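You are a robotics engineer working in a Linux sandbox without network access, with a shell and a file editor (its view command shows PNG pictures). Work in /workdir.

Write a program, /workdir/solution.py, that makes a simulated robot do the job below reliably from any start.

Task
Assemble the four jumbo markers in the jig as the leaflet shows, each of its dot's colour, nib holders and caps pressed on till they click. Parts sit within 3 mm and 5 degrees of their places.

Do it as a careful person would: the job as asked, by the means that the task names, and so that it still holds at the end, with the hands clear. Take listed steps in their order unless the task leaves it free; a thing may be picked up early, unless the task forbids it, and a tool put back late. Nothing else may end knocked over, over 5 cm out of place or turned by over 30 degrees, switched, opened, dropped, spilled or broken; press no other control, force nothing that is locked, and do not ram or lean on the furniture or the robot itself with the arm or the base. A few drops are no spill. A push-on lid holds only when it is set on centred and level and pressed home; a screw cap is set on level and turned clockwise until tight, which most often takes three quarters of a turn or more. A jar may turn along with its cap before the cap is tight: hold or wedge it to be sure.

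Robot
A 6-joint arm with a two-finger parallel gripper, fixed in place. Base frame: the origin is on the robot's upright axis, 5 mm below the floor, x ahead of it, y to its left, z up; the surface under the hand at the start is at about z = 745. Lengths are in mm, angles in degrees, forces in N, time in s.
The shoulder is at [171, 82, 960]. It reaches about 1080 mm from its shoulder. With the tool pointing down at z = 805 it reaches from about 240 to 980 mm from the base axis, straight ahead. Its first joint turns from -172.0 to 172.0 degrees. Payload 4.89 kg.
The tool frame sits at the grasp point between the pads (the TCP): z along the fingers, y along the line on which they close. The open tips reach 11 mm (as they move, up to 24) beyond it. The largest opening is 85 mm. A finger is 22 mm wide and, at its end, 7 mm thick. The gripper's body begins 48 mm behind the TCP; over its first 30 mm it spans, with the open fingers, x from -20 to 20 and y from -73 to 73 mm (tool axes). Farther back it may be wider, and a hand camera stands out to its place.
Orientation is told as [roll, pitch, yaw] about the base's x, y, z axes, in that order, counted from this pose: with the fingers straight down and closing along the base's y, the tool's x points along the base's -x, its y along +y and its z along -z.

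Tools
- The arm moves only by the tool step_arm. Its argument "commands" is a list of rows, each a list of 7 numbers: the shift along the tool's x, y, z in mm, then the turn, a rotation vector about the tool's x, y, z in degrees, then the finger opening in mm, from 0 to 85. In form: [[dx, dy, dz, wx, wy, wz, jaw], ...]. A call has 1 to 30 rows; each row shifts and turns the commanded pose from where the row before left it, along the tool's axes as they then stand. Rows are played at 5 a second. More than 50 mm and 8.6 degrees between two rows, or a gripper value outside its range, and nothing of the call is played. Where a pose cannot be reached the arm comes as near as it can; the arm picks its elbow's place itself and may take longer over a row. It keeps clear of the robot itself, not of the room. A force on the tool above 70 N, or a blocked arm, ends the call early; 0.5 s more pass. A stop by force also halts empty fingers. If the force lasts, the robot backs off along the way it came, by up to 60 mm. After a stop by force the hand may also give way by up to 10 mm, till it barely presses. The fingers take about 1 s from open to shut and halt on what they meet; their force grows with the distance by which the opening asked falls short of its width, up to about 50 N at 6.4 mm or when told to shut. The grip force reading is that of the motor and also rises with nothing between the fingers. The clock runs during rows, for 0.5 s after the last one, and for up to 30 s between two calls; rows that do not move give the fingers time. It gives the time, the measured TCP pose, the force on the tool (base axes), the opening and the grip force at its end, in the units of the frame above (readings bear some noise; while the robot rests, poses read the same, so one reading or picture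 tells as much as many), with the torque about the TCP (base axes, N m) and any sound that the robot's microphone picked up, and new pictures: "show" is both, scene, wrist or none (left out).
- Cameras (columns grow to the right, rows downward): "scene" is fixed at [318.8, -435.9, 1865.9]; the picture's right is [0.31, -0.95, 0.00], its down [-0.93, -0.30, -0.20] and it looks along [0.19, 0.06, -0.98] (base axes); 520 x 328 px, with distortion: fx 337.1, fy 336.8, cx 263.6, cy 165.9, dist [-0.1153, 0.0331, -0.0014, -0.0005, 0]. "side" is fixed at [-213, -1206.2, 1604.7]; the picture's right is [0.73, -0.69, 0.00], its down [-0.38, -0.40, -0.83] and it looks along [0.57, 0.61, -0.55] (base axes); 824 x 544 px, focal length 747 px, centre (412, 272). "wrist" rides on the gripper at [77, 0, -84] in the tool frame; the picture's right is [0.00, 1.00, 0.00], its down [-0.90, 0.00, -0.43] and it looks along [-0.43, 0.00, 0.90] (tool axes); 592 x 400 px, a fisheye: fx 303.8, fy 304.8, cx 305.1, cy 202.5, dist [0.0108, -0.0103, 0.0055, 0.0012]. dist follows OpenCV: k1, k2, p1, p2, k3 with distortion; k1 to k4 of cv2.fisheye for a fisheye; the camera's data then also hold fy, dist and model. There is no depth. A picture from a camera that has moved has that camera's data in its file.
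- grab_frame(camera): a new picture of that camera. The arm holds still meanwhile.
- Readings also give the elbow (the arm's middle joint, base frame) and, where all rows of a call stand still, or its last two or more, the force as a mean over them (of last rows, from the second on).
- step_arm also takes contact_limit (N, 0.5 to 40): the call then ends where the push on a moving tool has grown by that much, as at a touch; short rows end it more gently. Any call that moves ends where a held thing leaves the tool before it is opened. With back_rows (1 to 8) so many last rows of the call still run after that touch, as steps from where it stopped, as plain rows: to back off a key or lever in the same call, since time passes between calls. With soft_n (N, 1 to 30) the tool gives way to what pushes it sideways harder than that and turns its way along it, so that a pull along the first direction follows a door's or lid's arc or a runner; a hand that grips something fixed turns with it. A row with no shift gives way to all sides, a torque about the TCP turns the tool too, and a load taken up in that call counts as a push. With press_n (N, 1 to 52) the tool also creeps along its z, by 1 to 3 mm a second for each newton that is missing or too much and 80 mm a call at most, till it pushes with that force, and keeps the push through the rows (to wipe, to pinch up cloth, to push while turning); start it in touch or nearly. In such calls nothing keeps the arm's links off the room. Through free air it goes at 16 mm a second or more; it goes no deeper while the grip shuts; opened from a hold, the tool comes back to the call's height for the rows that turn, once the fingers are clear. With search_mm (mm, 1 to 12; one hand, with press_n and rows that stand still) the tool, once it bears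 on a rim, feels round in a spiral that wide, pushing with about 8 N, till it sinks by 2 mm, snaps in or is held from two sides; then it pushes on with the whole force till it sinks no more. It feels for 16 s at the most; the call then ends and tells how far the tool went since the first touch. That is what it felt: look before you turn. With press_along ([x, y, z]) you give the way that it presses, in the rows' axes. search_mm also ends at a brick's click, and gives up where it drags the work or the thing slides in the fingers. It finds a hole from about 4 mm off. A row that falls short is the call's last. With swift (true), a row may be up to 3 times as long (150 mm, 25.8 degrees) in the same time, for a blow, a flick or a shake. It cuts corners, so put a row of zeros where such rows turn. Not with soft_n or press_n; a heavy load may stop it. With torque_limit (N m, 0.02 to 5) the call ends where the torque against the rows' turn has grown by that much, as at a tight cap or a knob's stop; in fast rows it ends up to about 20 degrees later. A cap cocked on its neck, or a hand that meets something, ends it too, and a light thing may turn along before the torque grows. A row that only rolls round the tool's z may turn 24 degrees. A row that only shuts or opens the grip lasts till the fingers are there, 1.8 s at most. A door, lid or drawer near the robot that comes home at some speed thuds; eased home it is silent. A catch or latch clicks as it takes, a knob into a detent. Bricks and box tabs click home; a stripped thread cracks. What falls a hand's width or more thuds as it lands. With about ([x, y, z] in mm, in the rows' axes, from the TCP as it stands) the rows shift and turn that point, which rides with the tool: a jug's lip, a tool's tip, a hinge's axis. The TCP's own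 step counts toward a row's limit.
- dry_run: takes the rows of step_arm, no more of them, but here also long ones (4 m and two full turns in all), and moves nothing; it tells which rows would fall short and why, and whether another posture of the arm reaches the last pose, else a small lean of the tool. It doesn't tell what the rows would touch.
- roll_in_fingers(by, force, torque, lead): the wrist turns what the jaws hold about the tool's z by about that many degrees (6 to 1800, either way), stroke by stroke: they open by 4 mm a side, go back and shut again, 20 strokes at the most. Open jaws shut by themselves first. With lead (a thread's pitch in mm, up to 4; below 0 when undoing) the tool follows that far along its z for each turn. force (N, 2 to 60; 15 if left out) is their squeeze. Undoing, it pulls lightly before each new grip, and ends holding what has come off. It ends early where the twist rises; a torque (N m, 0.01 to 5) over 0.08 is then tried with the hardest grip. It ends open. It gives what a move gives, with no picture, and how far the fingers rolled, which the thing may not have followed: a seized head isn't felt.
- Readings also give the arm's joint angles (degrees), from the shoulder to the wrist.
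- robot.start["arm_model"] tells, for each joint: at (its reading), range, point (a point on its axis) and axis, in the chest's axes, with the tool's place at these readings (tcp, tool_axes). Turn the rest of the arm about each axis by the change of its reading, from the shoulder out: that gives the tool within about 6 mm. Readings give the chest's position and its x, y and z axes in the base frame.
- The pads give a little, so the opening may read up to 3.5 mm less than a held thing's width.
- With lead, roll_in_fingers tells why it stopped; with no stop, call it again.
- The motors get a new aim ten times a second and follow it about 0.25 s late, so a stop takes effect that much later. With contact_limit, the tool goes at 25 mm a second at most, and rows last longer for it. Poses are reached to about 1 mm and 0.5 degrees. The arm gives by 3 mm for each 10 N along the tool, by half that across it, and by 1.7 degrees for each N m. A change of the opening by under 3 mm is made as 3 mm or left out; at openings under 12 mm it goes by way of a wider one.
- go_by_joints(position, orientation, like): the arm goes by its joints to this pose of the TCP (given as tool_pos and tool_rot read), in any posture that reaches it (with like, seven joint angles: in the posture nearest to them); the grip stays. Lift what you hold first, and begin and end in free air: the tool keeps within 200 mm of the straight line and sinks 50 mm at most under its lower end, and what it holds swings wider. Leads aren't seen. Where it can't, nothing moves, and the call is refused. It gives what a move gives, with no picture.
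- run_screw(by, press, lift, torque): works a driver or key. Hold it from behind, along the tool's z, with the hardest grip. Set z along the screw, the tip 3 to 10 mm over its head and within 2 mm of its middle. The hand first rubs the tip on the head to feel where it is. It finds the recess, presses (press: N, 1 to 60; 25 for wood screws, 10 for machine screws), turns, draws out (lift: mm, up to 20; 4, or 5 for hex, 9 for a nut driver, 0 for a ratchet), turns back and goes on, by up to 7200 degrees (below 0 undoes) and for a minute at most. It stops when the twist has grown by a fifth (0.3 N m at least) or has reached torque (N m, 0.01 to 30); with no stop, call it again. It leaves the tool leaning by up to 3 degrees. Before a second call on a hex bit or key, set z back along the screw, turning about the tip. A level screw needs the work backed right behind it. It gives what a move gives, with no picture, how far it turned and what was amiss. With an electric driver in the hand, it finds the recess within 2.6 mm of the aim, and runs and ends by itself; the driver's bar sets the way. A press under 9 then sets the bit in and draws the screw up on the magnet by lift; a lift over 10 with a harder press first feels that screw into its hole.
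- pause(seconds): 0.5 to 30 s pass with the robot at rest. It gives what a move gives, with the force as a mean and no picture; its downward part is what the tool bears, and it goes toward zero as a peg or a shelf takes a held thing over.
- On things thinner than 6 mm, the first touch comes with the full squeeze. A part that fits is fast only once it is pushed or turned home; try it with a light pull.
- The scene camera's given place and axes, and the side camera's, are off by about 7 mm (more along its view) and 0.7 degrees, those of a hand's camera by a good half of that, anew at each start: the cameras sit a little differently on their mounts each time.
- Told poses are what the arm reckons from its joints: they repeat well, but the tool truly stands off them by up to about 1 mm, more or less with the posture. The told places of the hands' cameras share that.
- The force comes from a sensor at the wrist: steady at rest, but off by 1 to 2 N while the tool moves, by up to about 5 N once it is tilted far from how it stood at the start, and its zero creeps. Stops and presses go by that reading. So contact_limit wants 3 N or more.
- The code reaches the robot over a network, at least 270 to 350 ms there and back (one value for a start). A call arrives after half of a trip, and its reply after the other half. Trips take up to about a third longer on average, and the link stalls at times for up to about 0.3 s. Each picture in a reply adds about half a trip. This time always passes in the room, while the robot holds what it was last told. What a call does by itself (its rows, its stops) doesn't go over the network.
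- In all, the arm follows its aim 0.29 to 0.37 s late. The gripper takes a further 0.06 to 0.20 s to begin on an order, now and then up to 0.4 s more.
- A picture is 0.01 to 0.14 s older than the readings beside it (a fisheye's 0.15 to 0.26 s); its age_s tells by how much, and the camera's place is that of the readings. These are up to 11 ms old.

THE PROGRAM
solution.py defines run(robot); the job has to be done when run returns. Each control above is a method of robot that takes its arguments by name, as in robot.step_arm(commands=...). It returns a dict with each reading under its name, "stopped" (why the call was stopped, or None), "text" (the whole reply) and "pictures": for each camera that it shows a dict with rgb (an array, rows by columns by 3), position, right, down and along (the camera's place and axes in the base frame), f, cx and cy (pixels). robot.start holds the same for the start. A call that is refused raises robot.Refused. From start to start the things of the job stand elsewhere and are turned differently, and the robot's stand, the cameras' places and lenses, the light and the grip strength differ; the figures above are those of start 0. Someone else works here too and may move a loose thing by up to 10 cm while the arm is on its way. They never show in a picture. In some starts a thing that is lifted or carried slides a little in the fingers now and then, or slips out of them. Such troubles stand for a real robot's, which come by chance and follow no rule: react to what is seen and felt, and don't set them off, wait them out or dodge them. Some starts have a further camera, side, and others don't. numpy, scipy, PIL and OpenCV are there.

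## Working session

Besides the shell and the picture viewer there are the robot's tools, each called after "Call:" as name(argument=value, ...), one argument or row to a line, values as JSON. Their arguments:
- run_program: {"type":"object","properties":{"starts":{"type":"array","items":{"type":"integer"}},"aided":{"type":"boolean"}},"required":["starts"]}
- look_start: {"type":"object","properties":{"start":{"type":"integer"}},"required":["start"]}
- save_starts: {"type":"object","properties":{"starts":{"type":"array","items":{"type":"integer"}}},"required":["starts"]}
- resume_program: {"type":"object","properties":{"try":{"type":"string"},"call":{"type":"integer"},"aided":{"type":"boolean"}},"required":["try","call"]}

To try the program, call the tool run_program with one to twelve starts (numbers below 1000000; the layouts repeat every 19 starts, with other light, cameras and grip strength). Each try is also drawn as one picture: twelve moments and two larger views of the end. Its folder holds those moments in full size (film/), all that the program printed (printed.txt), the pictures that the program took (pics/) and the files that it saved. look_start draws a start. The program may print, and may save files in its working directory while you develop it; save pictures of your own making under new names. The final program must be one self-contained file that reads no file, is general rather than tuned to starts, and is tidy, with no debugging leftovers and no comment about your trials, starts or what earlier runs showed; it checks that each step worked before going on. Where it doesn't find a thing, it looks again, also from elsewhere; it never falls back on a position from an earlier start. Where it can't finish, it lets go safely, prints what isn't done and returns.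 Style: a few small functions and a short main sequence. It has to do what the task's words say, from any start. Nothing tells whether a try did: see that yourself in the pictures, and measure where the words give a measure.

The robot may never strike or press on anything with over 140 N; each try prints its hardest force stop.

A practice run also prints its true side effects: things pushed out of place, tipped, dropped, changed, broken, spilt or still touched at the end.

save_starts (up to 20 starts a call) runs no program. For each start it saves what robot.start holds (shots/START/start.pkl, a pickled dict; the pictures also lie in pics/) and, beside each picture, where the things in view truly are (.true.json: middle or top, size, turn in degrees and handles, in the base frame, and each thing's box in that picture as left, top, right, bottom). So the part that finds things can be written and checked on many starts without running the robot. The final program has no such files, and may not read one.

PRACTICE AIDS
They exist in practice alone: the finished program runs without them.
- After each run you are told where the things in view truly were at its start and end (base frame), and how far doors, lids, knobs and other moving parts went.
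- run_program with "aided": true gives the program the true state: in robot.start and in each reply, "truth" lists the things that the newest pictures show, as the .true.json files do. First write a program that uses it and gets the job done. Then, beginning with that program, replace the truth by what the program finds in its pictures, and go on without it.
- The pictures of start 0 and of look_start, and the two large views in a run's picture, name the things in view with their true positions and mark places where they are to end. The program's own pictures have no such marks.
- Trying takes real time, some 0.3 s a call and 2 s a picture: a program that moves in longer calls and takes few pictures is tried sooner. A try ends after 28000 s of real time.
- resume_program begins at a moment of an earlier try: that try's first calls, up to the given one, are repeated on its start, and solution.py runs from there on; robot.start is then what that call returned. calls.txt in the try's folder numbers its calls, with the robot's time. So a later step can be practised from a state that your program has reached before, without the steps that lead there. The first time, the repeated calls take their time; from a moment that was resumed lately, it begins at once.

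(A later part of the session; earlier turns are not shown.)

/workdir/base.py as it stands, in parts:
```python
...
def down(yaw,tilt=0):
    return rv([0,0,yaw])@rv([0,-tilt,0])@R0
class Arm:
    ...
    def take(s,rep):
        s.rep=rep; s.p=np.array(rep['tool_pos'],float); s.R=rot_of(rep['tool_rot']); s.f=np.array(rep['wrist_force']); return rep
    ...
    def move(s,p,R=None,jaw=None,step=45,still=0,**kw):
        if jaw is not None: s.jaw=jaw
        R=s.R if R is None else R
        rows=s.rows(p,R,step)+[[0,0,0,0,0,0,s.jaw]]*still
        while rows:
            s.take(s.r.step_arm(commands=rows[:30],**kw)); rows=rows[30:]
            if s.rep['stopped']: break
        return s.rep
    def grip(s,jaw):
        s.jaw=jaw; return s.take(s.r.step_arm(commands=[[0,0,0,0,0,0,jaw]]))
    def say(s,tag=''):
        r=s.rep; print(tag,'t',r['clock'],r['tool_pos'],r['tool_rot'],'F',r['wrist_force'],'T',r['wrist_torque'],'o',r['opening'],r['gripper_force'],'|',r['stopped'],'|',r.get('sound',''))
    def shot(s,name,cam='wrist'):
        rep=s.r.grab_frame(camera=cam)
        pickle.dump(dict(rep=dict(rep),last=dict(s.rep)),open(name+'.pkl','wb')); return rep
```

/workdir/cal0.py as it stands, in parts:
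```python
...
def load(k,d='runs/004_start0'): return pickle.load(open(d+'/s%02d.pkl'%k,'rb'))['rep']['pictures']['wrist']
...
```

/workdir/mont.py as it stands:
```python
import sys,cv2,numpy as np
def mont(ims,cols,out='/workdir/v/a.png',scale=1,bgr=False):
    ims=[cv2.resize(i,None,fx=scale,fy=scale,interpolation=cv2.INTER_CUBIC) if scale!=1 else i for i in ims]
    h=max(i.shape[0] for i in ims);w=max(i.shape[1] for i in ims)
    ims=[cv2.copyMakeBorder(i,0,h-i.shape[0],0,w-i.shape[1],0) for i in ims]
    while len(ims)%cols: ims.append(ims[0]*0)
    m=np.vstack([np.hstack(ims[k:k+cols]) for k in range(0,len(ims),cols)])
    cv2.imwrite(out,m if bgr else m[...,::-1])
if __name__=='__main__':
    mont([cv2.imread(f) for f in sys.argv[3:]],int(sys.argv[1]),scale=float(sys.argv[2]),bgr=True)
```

View /workdir/v/a.png

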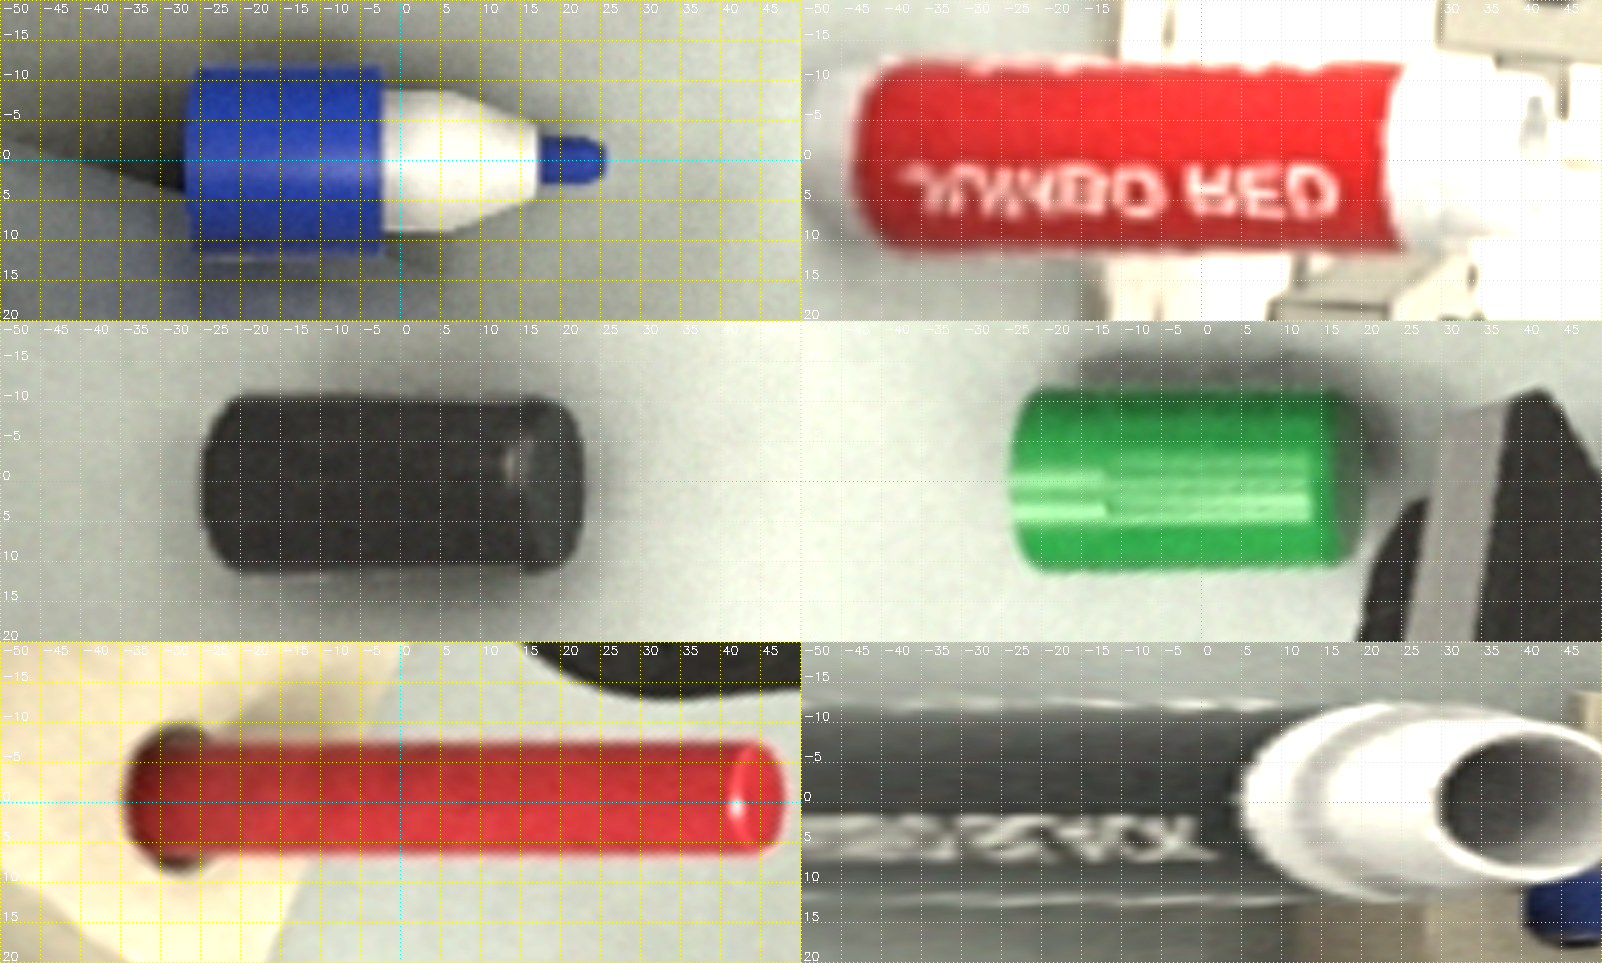

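```bash
cd /workdir
cat > exp.py <<'E'
D=np.array([[576.85,-246.02],[573.36,-298.73],[569.87,-351.45],[566.37,-404.23]])
u=(D[0]-D[3])/np.linalg.norm(D[0]-D[3]); v=np.array([u[1],-u[0]])
H=D+24.4*v
def tr(a,name,near):
    T=[t for t in a.rep['truth'] if t['name'].startswith(name)]
    if T:
        t=min(T,key=lambda t:np.linalg.norm(np.array(t['centre'][:2])-near[:2])); print('   truth',t['centre'],t['yaw'],t['tilt'],t['foot_top_z'])
def run(robot):
    a=Arm(robot); Y=-3.8
    for j,(b,off) in enumerate([((547,-111),0),((745,65),1.0),((734,-346),2.0),((722,-91),3.0)]):
        a.move([*b,950],down(Y),jaw=50); a.move([*b,818]); a.say('at'); a.grip(0); a.say('grip')
        a.move([*b,950]); a.say('lift'); h=H[j]+[off,0]
        a.move([*h,950]); a.move([*h,862],still=2); a.say('over'); a.shot('b%d'%j)
        if j==0:
            for z in [856,852,845,835,828,824,822,820]:
                a.move([*h,z],still=3,contact_limit=15); a.say(' z%d'%z)
        elif j==1:
            a.move([*h,815],contact_limit=10); a.say(' c');
            a.take(robot.pause(seconds=.5)); a.say(' p')
            a.move([*h,815],contact_limit=10); a.say(' c');
        elif j==2:
            a.move([*h,815],contact_limit=10,soft_n=2); a.say(' soft');
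            a.take(robot.pause(seconds=.5)); a.say(' p')
            a.take(robot.step_arm(commands=[[0,0,0,0,0,0,0]]*5,press_n=10,search_mm=4)); a.say(' search'); print(a.rep['text'][:200])
        else:
            a.move([*h,815],contact_limit=5); a.say(' c');
            a.take(robot.step_arm(commands=[[0,0,0,0,0,0,0]]*5,press_n=10,search_mm=5)); a.say(' search'); print(a.rep['text'][:200])
        a.grip(45); a.say('open'); a.move([*a.p[:2],950],show='wrist'); tr(a,'marker',H[j])
    print('.'*3000)
E
cat base.py exp.py > solution.py
```

```text
(no output)
```

Call:
run_program(
  starts=[0],
  aided=true,
)

```text
start 0: the program ran to its end; ended at 120 s after 52 calls; force stops 0; side effects: none; picture: runs/005_start0/film.png
truly, at the start (base frame, mm): marker barrel middle [547.0, -111.0, 788.0], turned -58.0 degrees; ink core middle [604.0, 15.0, 796.0], turned -94.0 degrees; marker barrel middle [745.0, 65.0, 788.0], turned -145.0 degrees; ink core middle [598.0, -90.0, 796.0], turned -94.0 degrees; marker barrel middle [734.0, -346.0, 788.0], turned -70.0 degrees; ink core middle [608.0, 68.0, 796.0], turned -94.0 degrees; marker barrel middle [722.0, -91.0, 788.0], turned 163.0 degrees; ink core middle [601.0, -37.0, 796.0], turned -94.0 degrees; nib holder middle [768.0, -711.0, 757.0], turned 48.0 degrees; jumbo cap middle [437.0, -457.0, 757.0], turned -101.0 degrees; nib holder middle [531.0, -418.0, 757.0], turned -115.0 degrees; jumbo cap middle [427.0, -592.0, 757.0], turned 20.0 degrees; nib holder middle [683.0, -600.0, 757.0], turned -121.0 degrees; jumbo cap middle [624.0, -788.0, 757.0], turned 158.0 degrees; nib holder middle [492.0, -318.0, 757.0], turned -107.0 degrees; jumbo cap middle [439.0, -340.0, 757.0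], turned -3.0 degrees
truly, at the end (base frame, mm): marker barrel middle [601.0, -248.0, 793.0], turned -58.0 degrees; ink core middle [604.0, 15.0, 796.0], turned -94.0 degrees; marker barrel middle [598.0, -300.0, 793.0], turned -136.0 degrees; ink core middle [598.0, -90.0, 796.0], turned -94.0 degrees; marker barrel middle [594.0, -353.0, 793.0], turned -71.0 degrees; ink core middle [608.0, 68.0, 796.0], turned -94.0 degrees; marker barrel middle [591.0, -406.0, 793.0], turned 163.0 degrees; ink core middle [601.0, -37.0, 796.0], turned -94.0 degrees; nib holder middle [768.0, -711.0, 757.0], turned 48.0 degrees; jumbo cap middle [437.0, -457.0, 757.0], turned -101.0 degrees; nib holder middle [531.0, -418.0, 757.0], turned -115.0 degrees; jumbo cap middle [427.0, -592.0, 757.0], turned 20.0 degrees; nib holder middle [683.0, -600.0, 757.0], turned -121.0 degrees; jumbo cap middle [624.0, -788.0, 757.0], turned 158.0 degrees; nib holder middle [492.0, -318.0, 757.0], turned -107.0 degrees; jumbo cap middle [439.0, -340.0, 757.0], turned -3.0 degrees
..........................................................................................................................................................................................................................................................................................................................................................................................................................................................................................................................................................................................................................................................................................................................................................................................................................................................................................................................................................................................................................................................................................................................................................................................................................................................................................................................................................................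.........................................................................................................................................................................................................................................................................................................................................................................................................................................................................................................................................................................................................................................................................................................................................................................................................................................................................................................................................................................................................................................................................................................................................................................................................................
```

```bash
cd /workdir; d=$(ls -d runs/* | tail -1); cut -c1-220 $d/printed.txt | grep -v '^\.\.\.'; wc -l $d/calls.txt
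```

```text
at t 3.7 [547.1, -110.8, 818.8] [0.0, -0.1, -3.7] F [-0.1, 0.0, 0.5] T [0.03, 0.0, 0.01] o 50.4 0.2 | None | 
grip t 5.8 [547.1, -110.4, 818.7] [0.0, -0.2, -3.7] F [0.0, -0.1, 0.5] T [0.07, 0.01, 0.01] o 24.4 49.7 | None | 
lift t 7.4 [547.2, -111.4, 950.2] [0.0, -0.2, -3.7] F [-0.2, 0.3, -1.0] T [-0.04, 0.0, -0.01] o 24.4 49.6 | None | 
over t 11.1 [601.2, -247.1, 862.7] [0.0, -0.2, -3.7] F [-0.3, -0.2, 0.2] T [0.05, -0.03, 0.02] o 24.4 49.8 | None | 
 z856 t 13.6 [601.4, -248.2, 855.8] [0.0, -0.2, -3.7] F [-0.2, -0.4, 0.3] T [0.06, -0.02, 0.03] o 24.4 49.5 | None | 
 z852 t 15.4 [601.1, -247.6, 851.7] [0.0, -0.2, -3.7] F [0.1, -0.4, 0.3] T [0.09, 0.02, 0.02] o 24.4 49.1 | None | 
 z845 t 17.4 [600.9, -247.4, 845.4] [0.0, -0.2, -3.7] F [1.2, 0.3, -0.4] T [-0.08, 0.18, 0.01] o 24.4 49.2 | None | 
 z835 t 19.5 [601.1, -247.5, 834.9] [0.0, -0.2, -3.7] F [0.9, 0.3, 0.1] T [-0.03, 0.11, 0.01] o 24.4 50.0 | None | 
 z828 t 21.4 [601.0, -247.2, 827.9] [0.0, -0.2, -3.7] F [0.3, 0.1, 0.0] T [-0.03, 0.05, 0.01] o 24.4 50.1 | None | 
 z824 t 23.2 [601.3, -248.0, 824.3] [0.2, -0.2, -3.7] F [0.2, 1.4, 0.8] T [0.13, 0.1, 0.01] o 24.4 49.6 | None | 
 z822 t 25.1 [601.3, -248.0, 824.3] [0.1, -0.2, -3.7] F [-0.6, 1.1, 4.6] T [0.16, 0.11, 0.01] o 24.4 50.3 | None | 
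 z820 t 26.9 [601.3, -248.0, 824.3] [0.1, -0.2, -3.7] F [-2.2, 0.1, 15.6] T [0.23, 0.16, 0.02] o 24.4 49.7 | None | 
open t 28.9 [601.3, -247.9, 824.3] [0.0, -0.2, -3.7] F [0.3, 0.1, -0.1] T [0.0, 0.06, 0.01] o 45.2 0.0 | None | 
   truth [601.0, -248.0, 793.0] -58.0 0 [751.0, 836.0]
at t 36.9 [744.6, 65.8, 817.4] [-0.1, 0.2, -3.8] F [0.3, 0.0, 0.5] T [0.01, 0.06, -0.01] o 50.0 0.1 | None | 
grip t 39.0 [744.6, 65.8, 817.5] [-0.1, 0.2, -3.8] F [0.4, -0.5, 0.4] T [0.07, 0.08, -0.01] o 24.4 49.7 | None | 
lift t 40.7 [745.3, 65.3, 951.1] [-0.1, 0.2, -3.8] F [0.0, 0.4, -0.3] T [-0.05, 0.0, -0.03] o 24.4 49.8 | None | 
over t 45.4 [599.4, -300.4, 862.2] [-0.1, 0.2, -3.8] F [1.3, -0.4, 0.0] T [0.04, 0.18, 0.02] o 24.4 50.2 | None | 
 c t 47.7 [599.0, -300.2, 853.8] [-0.1, 0.3, -3.8] F [0.1, 0.3, -0.4] T [-0.03, 0.01, -0.01] o 23.9 49.6 | stopped in row 1: the force on the tool changed by as much as was asked; the commanded pose now lies on the row's
 p t 49.1 [599.1, -300.3, 853.9] [-0.1, 0.2, -3.8] F [0.5, -0.2, -0.6] T [0.04, 0.06, -0.02] o 23.9 49.7 | None | 
 c t 50.5 [599.0, -300.3, 850.3] [-0.1, 0.3, -3.8] F [0.6, 0.0, -0.4] T [0.01, 0.11, 0.0] o 23.9 50.3 | stopped in row 1: the force on the tool changed by as much as was asked; the commanded pose now lies on the row's li
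open t 52.2 [599.0, -300.3, 850.4] [-0.1, 0.2, -3.8] F [0.8, 0.0, -0.6] T [0.01, 0.12, 0.0] o 44.8 0.0 | None | 
   truth [598.0, -300.0, 793.0] -136.0 0 [751.0, 836.0]
at t 57.6 [734.8, -347.2, 818.3] [0.1, 0.1, -3.8] F [-0.3, -0.6, 0.2] T [0.11, -0.02, 0.02] o 50.0 0.0 | None | 
grip t 59.6 [734.8, -346.8, 818.2] [0.1, 0.0, -3.8] F [-0.2, 0.0, 0.4] T [0.03, -0.01, 0.02] o 24.4 49.8 | None | 
lift t 61.4 [734.0, -345.7, 949.7] [0.1, 0.1, -3.8] F [0.5, -0.5, -0.4] T [0.06, 0.08, -0.02] o 24.4 49.4 | None | 
over t 65.0 [596.5, -353.0, 862.7] [0.1, 0.0, -3.8] F [0.5, 0.3, 0.4] T [-0.02, 0.06, 0.03] o 24.4 49.8 | None | 
 soft t 68.4 [595.7, -353.7, 823.9] [0.1, 0.0, -3.8] F [0.0, -0.4, 1.3] T [0.01, 0.02, 0.01] o 24.4 50.2 | stopped in row 2: the force on the tool changed by as much as was asked; the commanded pose now lies on the row's
 p t 69.8 [595.7, -353.6, 823.9] [0.1, 0.0, -3.8] F [0.4, -0.4, 0.3] T [0.06, 0.05, 0.01] o 24.4 49.8 | None | 
 search t 87.5 [593.7, -351.6, 823.8] [-1.4, -2.5, -3.3] F [-0.3, -4.3, 11.6] T [-0.13, 0.23, 0.02] o 24.4 49.8 | None | 
clock: 87.5
tool_pos: [593.7, -351.6, 823.8]
tool_rot: [-1.4, -2.5, -3.3]
wrist_force: [-0.3, -4.3, 11.6]
mean force: [0.47, 0.1, 7.85]
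wrist_torque: [-0.13, 0.23, 0.02]
opening: 24.4
gripper_force: 4
open t 89.6 [593.7, -351.7, 823.8] [-1.4, -2.5, -3.3] F [0.5, -0.1, 0.3] T [0.03, 0.09, -0.01] o 44.8 0.0 | None | 
   truth [594.0, -353.0, 793.0] -71.0 0 [751.0, 836.0]
at t 97.4 [722.3, -90.3, 818.2] [0.2, 0.0, -3.9] F [0.5, 0.0, 0.5] T [0.01, 0.07, 0.0] o 50.0 0.1 | None | 
grip t 99.5 [722.2, -90.5, 818.4] [0.2, 0.0, -3.9] F [0.7, 0.0, 0.9] T [0.02, 0.08, 0.0] o 23.7 49.9 | None | 
lift t 101.1 [722.3, -90.6, 950.3] [0.2, 0.0, -3.9] F [-0.3, 0.1, -1.0] T [-0.02, -0.04, -0.01] o 23.7 50.0 | None | 
over t 107.5 [593.1, -407.2, 862.4] [0.2, 0.0, -3.9] F [0.6, 0.4, 0.2] T [-0.03, 0.1, -0.01] o 23.7 49.8 | None | 
 c t 109.6 [593.2, -407.2, 856.0] [0.2, 0.0, -3.9] F [1.2, -0.1, 0.8] T [-0.02, 0.12, 0.02] o 23.7 50.4 | stopped in row 1: the force on the tool changed by as much as was asked; the commanded pose now lies on the row's 
 search t 116.6 [591.4, -406.2, 823.7] [0.4, 0.2, -4.0] F [0.5, -0.3, 1.1] T [0.11, 0.09, 0.01] o 23.7 49.9 | stopped in row 5: it sank and bears again, or is held from two sides; the commanded pose is now the measured o
clock: 116.6
tool_pos: [591.4, -406.2, 823.7]
tool_rot: [0.4, 0.2, -4.0]
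wrist_force: [0.5, -0.3, 1.1]
mean force: [-0.31, 0.48, 5.94]
wrist_torque: [0.11, 0.09, 0.01]
opening: 23.7
gripper_force: 49.
open t 118.3 [591.4, -406.2, 823.7] [0.4, 0.2, -4.0] F [0.9, -0.6, 0.7] T [0.11, 0.14, 0.01] o 44.8 0.0 | None | 
   truth [591.0, -406.0, 793.0] 163.0 0 [751.0, 836.0]
52 runs/005_start0/calls.txt
```

```bash
cd /workdir; cat >> base.py <<'E'
import sys
sys.stdout=open('log.txt','w',buffering=1)
D=np.array([[576.85,-246.02],[573.36,-298.73],[569.87,-351.45],[566.37,-404.23]])
u=(D[0]-D[3])/np.linalg.norm(D[0]-D[3]); v=np.array([u[1],-u[0]])
H=D+24.4*v
def tr(a,name,near):
    T=[t for t in a.rep['truth'] if t['name'].startswith(name)]
    if T:
        t=min(T,key=lambda t:np.linalg.norm(np.array(t['centre'][:2])-near[:2])); print('   truth',t['centre'],t['yaw'],t['tilt'],t['foot_top_z'])
E
sed -i "s/'|',r\['stopped'\],'|',r.get('sound','')/'|',(r['stopped'] or '')[:70],[l for l in r['text'].split('\\\\n') if 'sound' in l or 'click' in l or 'heard' in l]/" base.py
cat > exp.py <<'E'
def run(robot):
    a=Arm(robot); Y=-3.8
    for j,(b,off) in enumerate([((604,15),0),((598,-90),1.0),((608,68),2.0),((601,-37),3.0)]):
        a.move([*b,950],down(Y),jaw=35); a.move([*b,841+4]); a.say('at'); a.grip(0); a.say('grip')
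        a.move([*b,970]); h=H[j]+[off,0]
        a.move([*h,970]); a.move([*h,938],still=2); a.say('over'); a.shot('c%d'%j)
        a.move([*h,862],contact_limit=6); a.say(' c')
        if a.p[2]>900:
            a.take(robot.step_arm(commands=[[0,0,0,0,0,0,0]]*5,press_n=6,search_mm=4)); a.say(' search'); print(a.rep['stopped'])
        a.grip(35); a.say('open'); a.move([*a.p[:2],950],show='wrist'); tr(a,'ink',H[j])
    # red nib holder
    c=np.array([683,-600,757.]); yaw=-121; ax=np.array([np.cos(np.radians(yaw)),np.sin(np.radians(yaw)),0])
    g=c-13.5*ax
    R=down(yaw+0,0)
    R=down(yaw,-45)
    print(R)
    a.move([683,-600,950],down(-60)); a.move([683,-600,900],R,jaw=45); a.say('pre')
    P=g+[0,0,15]
    a.move(P+[0,0,40]); a.shot('n0'); a.move(P,still=2); a.say('at'); a.shot('n1'); a.grip(0); a.say('grip'); a.shot('n2')
    a.move(P+[0,0,200]); a.shot('n3'); tr(a,'nib',c)
E
cat base.py exp.py > solution.py; grep -n sound base.py | cut -c1-50
```

```text
32:        r=s.rep; print(tag,'t',r['clock'],r['to
```

Call:
resume_program(
  try="005_start0",
  call=52,
  aided=true,
)

```text
start 0: the program ran to its end; ended at 237 s after 52 calls; force stops 0; side effects: jumbo red nib is still touched; picture: runs/006_start0/film.png
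truly, at the start (base frame, mm): marker barrel middle [547.0, -111.0, 788.0], turned -58.0 degrees; ink core middle [604.0, 15.0, 796.0], turned -94.0 degrees; marker barrel middle [745.0, 65.0, 788.0], turned -145.0 degrees; ink core middle [598.0, -90.0, 796.0], turned -94.0 degrees; marker barrel middle [734.0, -346.0, 788.0], turned -70.0 degrees; ink core middle [608.0, 68.0, 796.0], turned -94.0 degrees; marker barrel middle [722.0, -91.0, 788.0], turned 163.0 degrees; ink core middle [601.0, -37.0, 796.0], turned -94.0 degrees; nib holder middle [768.0, -711.0, 757.0], turned 48.0 degrees; jumbo cap middle [437.0, -457.0, 757.0], turned -101.0 degrees; nib holder middle [531.0, -418.0, 757.0], turned -115.0 degrees; jumbo cap middle [427.0, -592.0, 757.0], turned 20.0 degrees; nib holder middle [683.0, -600.0, 757.0], turned -121.0 degrees; jumbo cap middle [624.0, -788.0, 757.0], turned 158.0 degrees; nib holder middle [492.0, -318.0, 757.0], turned -107.0 degrees; jumbo cap middle [439.0, -340.0, 757.0], turned -3.0 degrees
truly, at the end (base frame, mm): marker barrel middle [601.0, -247.0, 793.0], turned -58.0 degrees; ink core middle [601.0, -247.0, 800.0], turned -97.0 degrees; marker barrel middle [598.0, -300.0, 793.0], turned -136.0 degrees; ink core middle [598.0, -299.0, 800.0], turned -94.0 degrees; marker barrel middle [594.0, -352.0, 793.0], turned -72.0 degrees; ink core middle [594.0, -352.0, 800.0], turned -94.0 degrees; marker barrel middle [591.0, -405.0, 793.0], turned 162.0 degrees; ink core middle [591.0, -405.0, 800.0], turned -92.0 degrees; nib holder middle [768.0, -711.0, 757.0], turned 48.0 degrees; jumbo cap middle [437.0, -457.0, 757.0], turned -101.0 degrees; nib holder middle [531.0, -418.0, 757.0], turned -115.0 degrees; jumbo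 cap middle [427.0, -592.0, 757.0], turned 20.0 degrees; nib holder middle [685.0, -602.0, 939.0], turned -25.0 degrees; jumbo cap middle [624.0, -788.0, 757.0], turned 158.0 degrees; nib holder middle [492.0, -318.0, 757.0], turned -107.0 degrees; jumbo cap middle [439.0, -340.0, 757.0], turned -3.0 degrees
```

```bash
cd /workdir; d=$(ls -d runs/* | tail -1); cut -c1-220 $d/log.txt; wc -l $d/calls.txt; cat > pk.py <<'E'
import sys,pickle
from mont import mont
d=sys.argv[1]
mont([list(pickle.load(open(f'{d}/{n}.pkl','rb'))['rep']['pictures'].values())[0]['rgb'] for n in sys.argv[3:]],int(sys.argv[2]))
E
python3 pk.py $d 3 c0 c3 n0 n1 n2 n3
```

```text
at t 125.0 [605.2, 14.9, 845.2] [0.1, 0.2, -4.0] F [-0.1, -0.1, 0.4] T [0.04, -0.01, 0.03] o 34.9 0.0 |  []
grip t 126.9 [603.9, 14.5, 845.2] [0.1, 0.2, -3.5] F [0.0, 0.0, 0.1] T [0.0, 0.02, 0.02] o 14.4 49.6 |  []
over t 132.5 [601.3, -247.9, 938.3] [0.1, 0.2, -3.5] F [0.3, 0.0, 0.0] T [0.01, 0.1, 0.05] o 14.4 49.6 |  []
 c t 137.1 [601.1, -247.5, 862.2] [0.1, 0.2, -3.5] F [0.1, 0.6, 0.6] T [-0.07, 0.0, 0.01] o 14.4 50.1 |  []
open t 138.8 [601.1, -247.5, 862.1] [0.1, 0.2, -3.5] F [0.4, 0.6, 0.9] T [-0.06, 0.05, 0.01] o 34.9 0.0 |  []
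   truth [601.0, -247.0, 800.0] -97.0 0 [755.0, 846.0]
at t 144.0 [598.2, -90.5, 844.6] [0.0, -0.2, -4.0] F [0.2, 0.2, 0.6] T [-0.02, 0.04, 0.0] o 34.9 0.2 |  []
grip t 146.0 [598.0, -90.5, 844.7] [-0.1, -0.3, -4.0] F [0.2, 0.0, 0.8] T [-0.02, 0.03, 0.01] o 14.4 49.7 |  []
over t 151.4 [598.7, -300.0, 938.5] [0.0, -0.2, -4.0] F [0.1, -0.1, 0.6] T [0.04, 0.01, 0.0] o 14.4 49.7 |  []
 c t 156.0 [598.8, -300.0, 861.8] [0.0, -0.2, -4.0] F [0.5, -0.3, 0.8] T [0.06, 0.08, 0.01] o 14.4 49.9 |  []
open t 157.7 [598.7, -300.0, 861.8] [0.0, -0.2, -4.0] F [0.6, -0.2, 0.8] T [0.04, 0.1, 0.01] o 34.9 0.1 |  []
   truth [598.0, -299.0, 800.0] -94.0 0 [755.0, 846.0]
at t 164.2 [607.4, 68.1, 844.9] [0.1, 0.2, -4.0] F [0.4, -0.4, 0.5] T [0.04, 0.08, 0.02] o 34.9 0.0 |  []
grip t 166.0 [607.4, 68.1, 845.0] [0.1, 0.2, -4.0] F [0.6, -0.1, 0.7] T [0.04, 0.11, 0.02] o 14.4 49.7 |  []
over t 172.3 [595.9, -352.8, 937.5] [0.1, 0.2, -4.0] F [0.7, 0.0, -0.2] T [0.02, 0.11, 0.02] o 14.4 49.8 |  []
 c t 174.5 [596.5, -353.3, 930.8] [0.1, 0.2, -4.0] F [0.3, -0.3, 1.0] T [0.07, 0.08, 0.01] o 14.4 50.0 | stopped in row 1: the force on the tool changed by as much as was aske []
 search t 187.7 [592.7, -352.4, 859.4] [-0.3, -0.2, -4.0] F [0.7, 0.2, 0.8] T [0.04, 0.11, 0.0] o 14.4 49.8 | stopped in row 5: it sank and bears again, or is held from two sides;  []
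stopped in row 5: it sank and bears again, or is held from two sides; the commanded pose is now the measured one
open t 189.3 [592.6, -352.4, 859.4] [-0.4, -0.2, -4.0] F [0.7, 0.3, -0.1] T [-0.03, 0.11, 0.0] o 34.9 0.1 |  []
   truth [594.0, -352.0, 800.0] -94.0 0 [755.0, 846.0]
at t 195.4 [600.7, -37.3, 845.6] [-0.1, 0.1, -3.7] F [0.2, 0.2, 0.1] T [-0.01, 0.05, 0.03] o 34.9 0.0 |  []
grip t 197.4 [600.6, -37.3, 845.8] [-0.1, 0.0, -3.8] F [0.8, 0.5, 0.2] T [-0.04, 0.12, 0.03] o 14.4 49.7 |  []
over t 203.5 [594.0, -405.4, 938.0] [-0.1, 0.1, -3.8] F [0.4, 0.8, 1.0] T [-0.1, 0.07, 0.02] o 14.4 49.8 |  []
 c t 205.8 [594.2, -405.8, 931.5] [-0.1, 0.1, -3.8] F [0.6, -0.7, 0.9] T [0.1, 0.08, 0.0] o 14.4 49.8 | stopped in row 1: the force on the tool changed by as much as was aske []
 search t 219.7 [590.5, -404.3, 859.5] [-0.4, -0.1, -3.7] F [0.5, -0.1, 2.2] T [0.02, 0.08, 0.01] o 14.4 49.9 | stopped in row 5: it sank and bears again, or is held from two sides;  []
stopped in row 5: it sank and bears again, or is held from two sides; the commanded pose is now the measured one
open t 221.4 [590.4, -404.4, 859.5] [-0.4, -0.1, -3.7] F [0.4, -0.1, 0.6] T [0.03, 0.06, 0.0] o 34.9 0.0 |  []
   truth [591.0, -405.0, 800.0] -92.0 0 [755.0, 846.0]
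[[ 0.36418692  0.8571673   0.36418692]
 [ 0.60610881 -0.51503807  0.60610881]
 [ 0.70710678  0.         -0.70710678]]
pre t 227.7 [682.3, -599.1, 937.1] [5.0, 10.6, -74.5] F [1.0, -0.5, -0.5] T [0.11, 0.16, 0.07] o 44.8 0.1 |  []
at t 231.6 [689.8, -588.4, 771.6] [5.0, 10.9, -74.5] F [1.2, -0.5, 0.2] T [0.07, 0.17, 0.05] o 44.8 0.1 |  []
grip t 234.0 [689.9, -588.4, 771.9] [5.0, 10.8, -74.5] F [1.5, -0.4, 0.8] T [0.05, 0.17, 0.06] o 32.3 49.4 |  []
   truth [685.0, -602.0, 939.0] -26.0 90 [924.0, 954.0]
104 runs/006_start0/calls.txt
```

View /workdir/v/a.png

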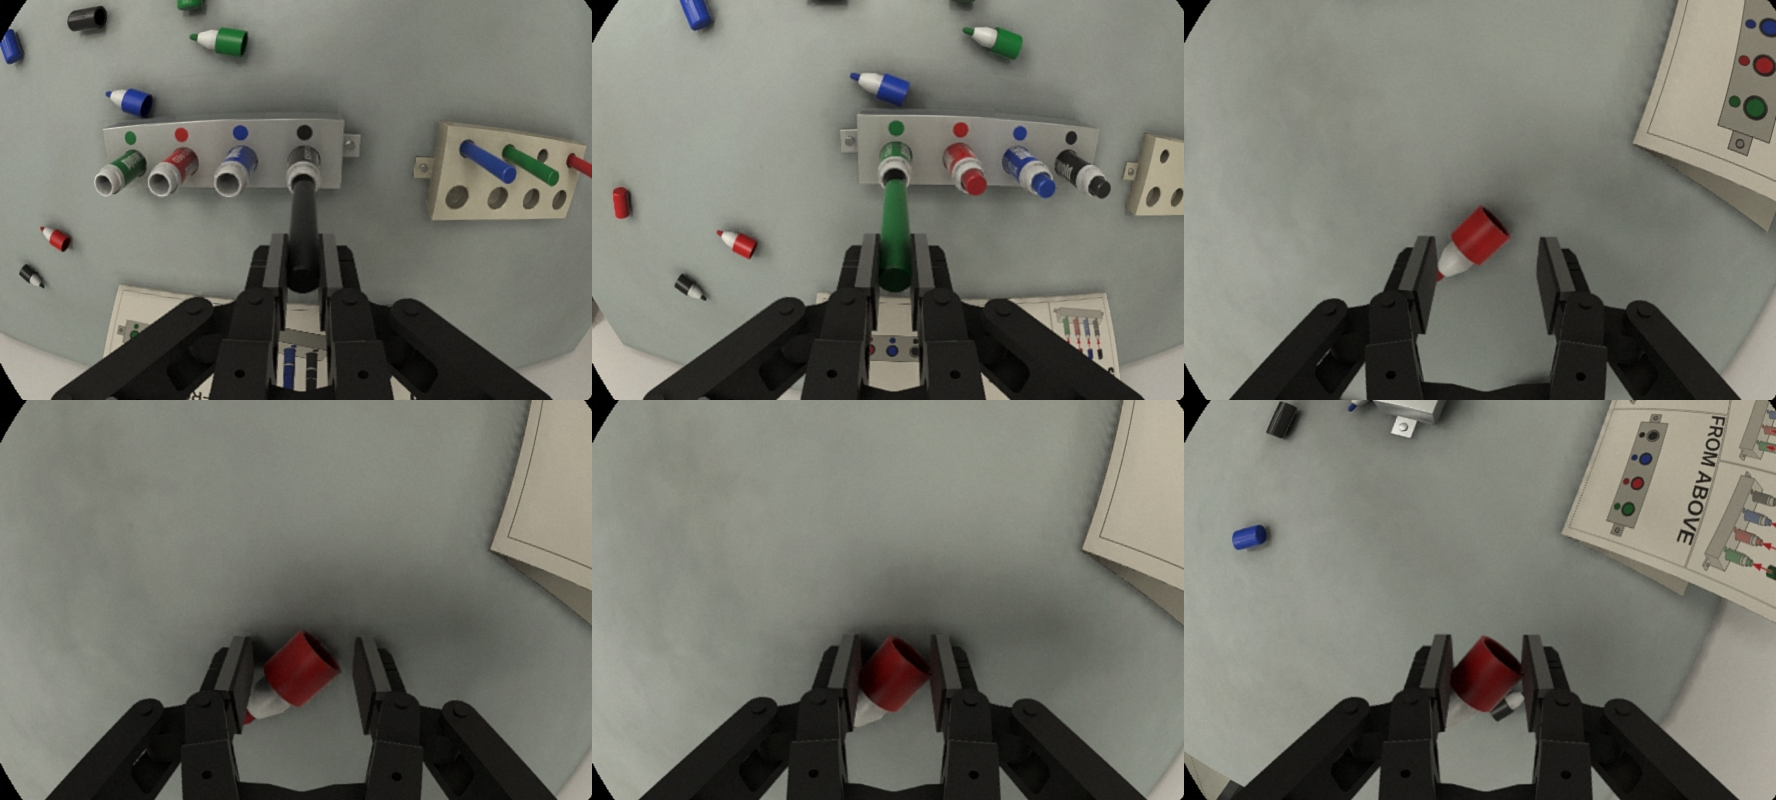

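```bash
cd /workdir; ls runs
tail -22 runs/006_start0/calls.txt | head -16; python3 -c "
import numpy as np
z=np.array([.364,.606,-.707]); w=np.array([683,-600,900])-242*z-[60,0,960]
r=np.sqrt(w[0]**2+w[1]**2-134**2); print('wrist radial',r,'height',w[2],'(links 817 + 100)')"
```

```text
003_start15
004_start0
005_start0
006_start0
83 190.9 s step_arm
84 193.8 s step_arm
85 195.4 s step_arm
86 197.4 s step_arm
87 199.0 s step_arm
88 201.9 s step_arm
89 203.5 s step_arm
90 203.9 s grab_frame
91 205.8 s step_arm
92 219.7 s step_arm
93 221.4 s step_arm
94 223.2 s step_arm
95 226.0 s step_arm
96 227.7 s step_arm
97 229.4 s step_arm
98 229.8 s grab_frame
wrist radial 908.6605839630109 height 111.09400000000005 (links 817 + 100)
```

```bash
cd /workdir; cat >> base.py <<'E'
def ik(p,R):
    x,z=R[:,0],R[:,2]; w=np.array(p)-242*z-[60,0,960]
    j1=np.arctan2(w[1],w[0])-np.arcsin(134/np.hypot(*w[:2]))
    r=np.array([np.cos(j1),np.sin(j1),0]); t=np.array([-r[1],r[0],0])
    L=np.cross(z,t); L/=np.linalg.norm(L); e=w-100*L; a,b=e@r,e[2]
    j4=np.arccos((a*a+b*b-425**2-392**2)/(2*425*392)); j2=np.arctan2(a,b)-np.arctan2(392*np.sin(j4),425+392*np.cos(j4))
    j5=j2+j4+np.pi/2-np.arctan2(L@r,L[2]); j7=np.arctan2(np.cross(-L,x)@z,-L@x)
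    return np.degrees([j1,j2,0,j4,j5,np.arccos(z@t),j7]).round(1)
def dirv(y): return np.array([np.cos(np.radians(y)),np.sin(np.radians(y)),0])
UP=np.array([0,0,1.])
E
cat > exp.py <<'E'
def hold(a,n=3): a.take(a.r.step_arm(commands=[[0,0,0,0,0,0,a.jaw]]*n))
def run(robot):
    a=Arm(robot); Y=-3.8; h=dirv(Y)
    for name,c,yaw,da,z0,zs in [('nib',np.array([492,-318,757.]),-107,-3,826+22.5,None),('jumbo',np.array([439,-340,756.3]),-3,7,850+26,None)]:
        ax=dirv(yaw); R=down(yaw,-45); P=c+da*ax+15*UP
        a.move([*a.p[:2],960],down(Y)); a.move([*P[:2],960],down(yaw),jaw=42); a.move(P+80*UP,R); a.say('pre'); print(a.rep['joint angles'],ik(a.p,a.R))
        a.move(P+20*UP); a.move(P,still=2); a.say('at'); a.shot(name+'1'); a.grip(0); a.say('grip'); a.shot(name+'2')
        a.move(P+200*UP); a.move(a.p,down(yaw)); a.move(a.p,down(Y)); T=np.r_[H[3],0]-15*h
        a.move(T+960*UP,down(Y,45)); print(a.rep['joint angles'],ik(a.p,a.R))
        top=z0+(26 if name=='nib' else 32)
        a.move(T+top*UP,still=2); a.say('over'); a.shot(name+'3'); tr(a,name,T)
        for z in [20,14,10,8,6,4,2,0,-2,-4,-6]:
            d=(T+(z0+z)*UP)-a.p if z==20 else np.array([0,0,z-zl]); zl=z
            a.take(robot.step_arm(commands=[[*(a.R.T@d),0,0,0,0]]+[[0,0,0,0,0,0,0]]*3)); a.say(' z%d'%z)
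            if abs(a.f[2])>45: break
        a.shot(name+'4'); tr(a,name,T)
        a.grip(42); a.say('open'); a.move(a.p-40*a.R[:,2]); a.shot(name+'5'); a.move(a.p+80*UP,down(Y)); 
        jaw=19 if name=='nib' else 0
        zt=850+24 if name=='nib' else 888+24
        a.move([*H[3],zt+45],jaw=jaw,still=5); a.shot(name+'6'); tr(a,name,T)
        a.move([*H[3],zt-10],contact_limit=4); a.say('touch')
        for k in range(8):
            a.take(robot.step_arm(commands=[[0,0,2,0,0,0,jaw]]+[[0,0,0,0,0,0,jaw]]*3)); a.say(' press')
            if a.f[2]>48: break
        a.move([*H[3],zt+60],show='wrist'); tr(a,name,T)
E
sed -i "s/\[l for l in r\['text'\].split('\\\\n') if 'sound' in l or 'click' in l or 'heard' in l\]/{k:v for k,v in r.items() if k not in KNOWN}/" base.py
echo "KNOWN={'stopped','text','clock','tool_pos','tool_rot','wrist_force','wrist_torque','opening','gripper_force','joint angles','elbow','chest position','chest axes','truth','pictures','arm_model','mean force'}" >> base.py
cat base.py exp.py > solution.py; grep -c KNOWN base.py
```

```text
2
```

Call:
resume_program(
  try="006_start0",
  call=94,
  aided=true,
)

```text
start 0: the program ran to its end; ended at 372 s after 84 calls; force stops 0; side effects: none; picture: runs/007_start0/film.png
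truly, at the start (base frame, mm): marker barrel middle [547.0, -111.0, 788.0], turned -58.0 degrees; ink core middle [604.0, 15.0, 796.0], turned -94.0 degrees; marker barrel middle [745.0, 65.0, 788.0], turned -145.0 degrees; ink core middle [598.0, -90.0, 796.0], turned -94.0 degrees; marker barrel middle [734.0, -346.0, 788.0], turned -70.0 degrees; ink core middle [608.0, 68.0, 796.0], turned -94.0 degrees; marker barrel middle [722.0, -91.0, 788.0], turned 163.0 degrees; ink core middle [601.0, -37.0, 796.0], turned -94.0 degrees; nib holder middle [768.0, -711.0, 757.0], turned 48.0 degrees; jumbo cap middle [437.0, -457.0, 757.0], turned -101.0 degrees; nib holder middle [531.0, -418.0, 757.0], turned -115.0 degrees; jumbo cap middle [427.0, -592.0, 757.0], turned 20.0 degrees; nib holder middle [683.0, -600.0, 757.0], turned -121.0 degrees; jumbo cap middle [624.0, -788.0, 757.0], turned 158.0 degrees; nib holder middle [492.0, -318.0, 757.0], turned -107.0 degrees; jumbo cap middle [439.0, -340.0, 757.0], turned -3.0 degrees
truly, at the end (base frame, mm): marker barrel middle [601.0, -247.0, 793.0], turned -58.0 degrees; ink core middle [601.0, -247.0, 800.0], turned -97.0 degrees; marker barrel middle [598.0, -300.0, 793.0], turned -136.0 degrees; ink core middle [598.0, -299.0, 800.0], turned -94.0 degrees; marker barrel middle [594.0, -352.0, 793.0], turned -72.0 degrees; ink core middle [594.0, -352.0, 800.0], turned -94.0 degrees; marker barrel middle [760.0, -414.0, 757.0], turned 165.0 degrees; ink core middle [762.0, -406.0, 757.0], turned -15.0 degrees; nib holder middle [768.0, -711.0, 757.0], turned 48.0 degrees; jumbo cap middle [437.0, -457.0, 757.0], turned -101.0 degrees; nib holder middle [531.0, -418.0, 757.0], turned -115.0 degrees; jumbo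 cap middle [427.0, -592.0, 757.0], turned 20.0 degrees; nib holder middle [683.0, -600.0, 757.0], turned -121.0 degrees; jumbo cap middle [624.0, -788.0, 757.0], turned 158.0 degrees; nib holder middle [775.0, -357.0, 757.0], turned 166.0 degrees; jumbo cap middle [591.0, -406.0, 770.0], turned -177.0 degrees
```

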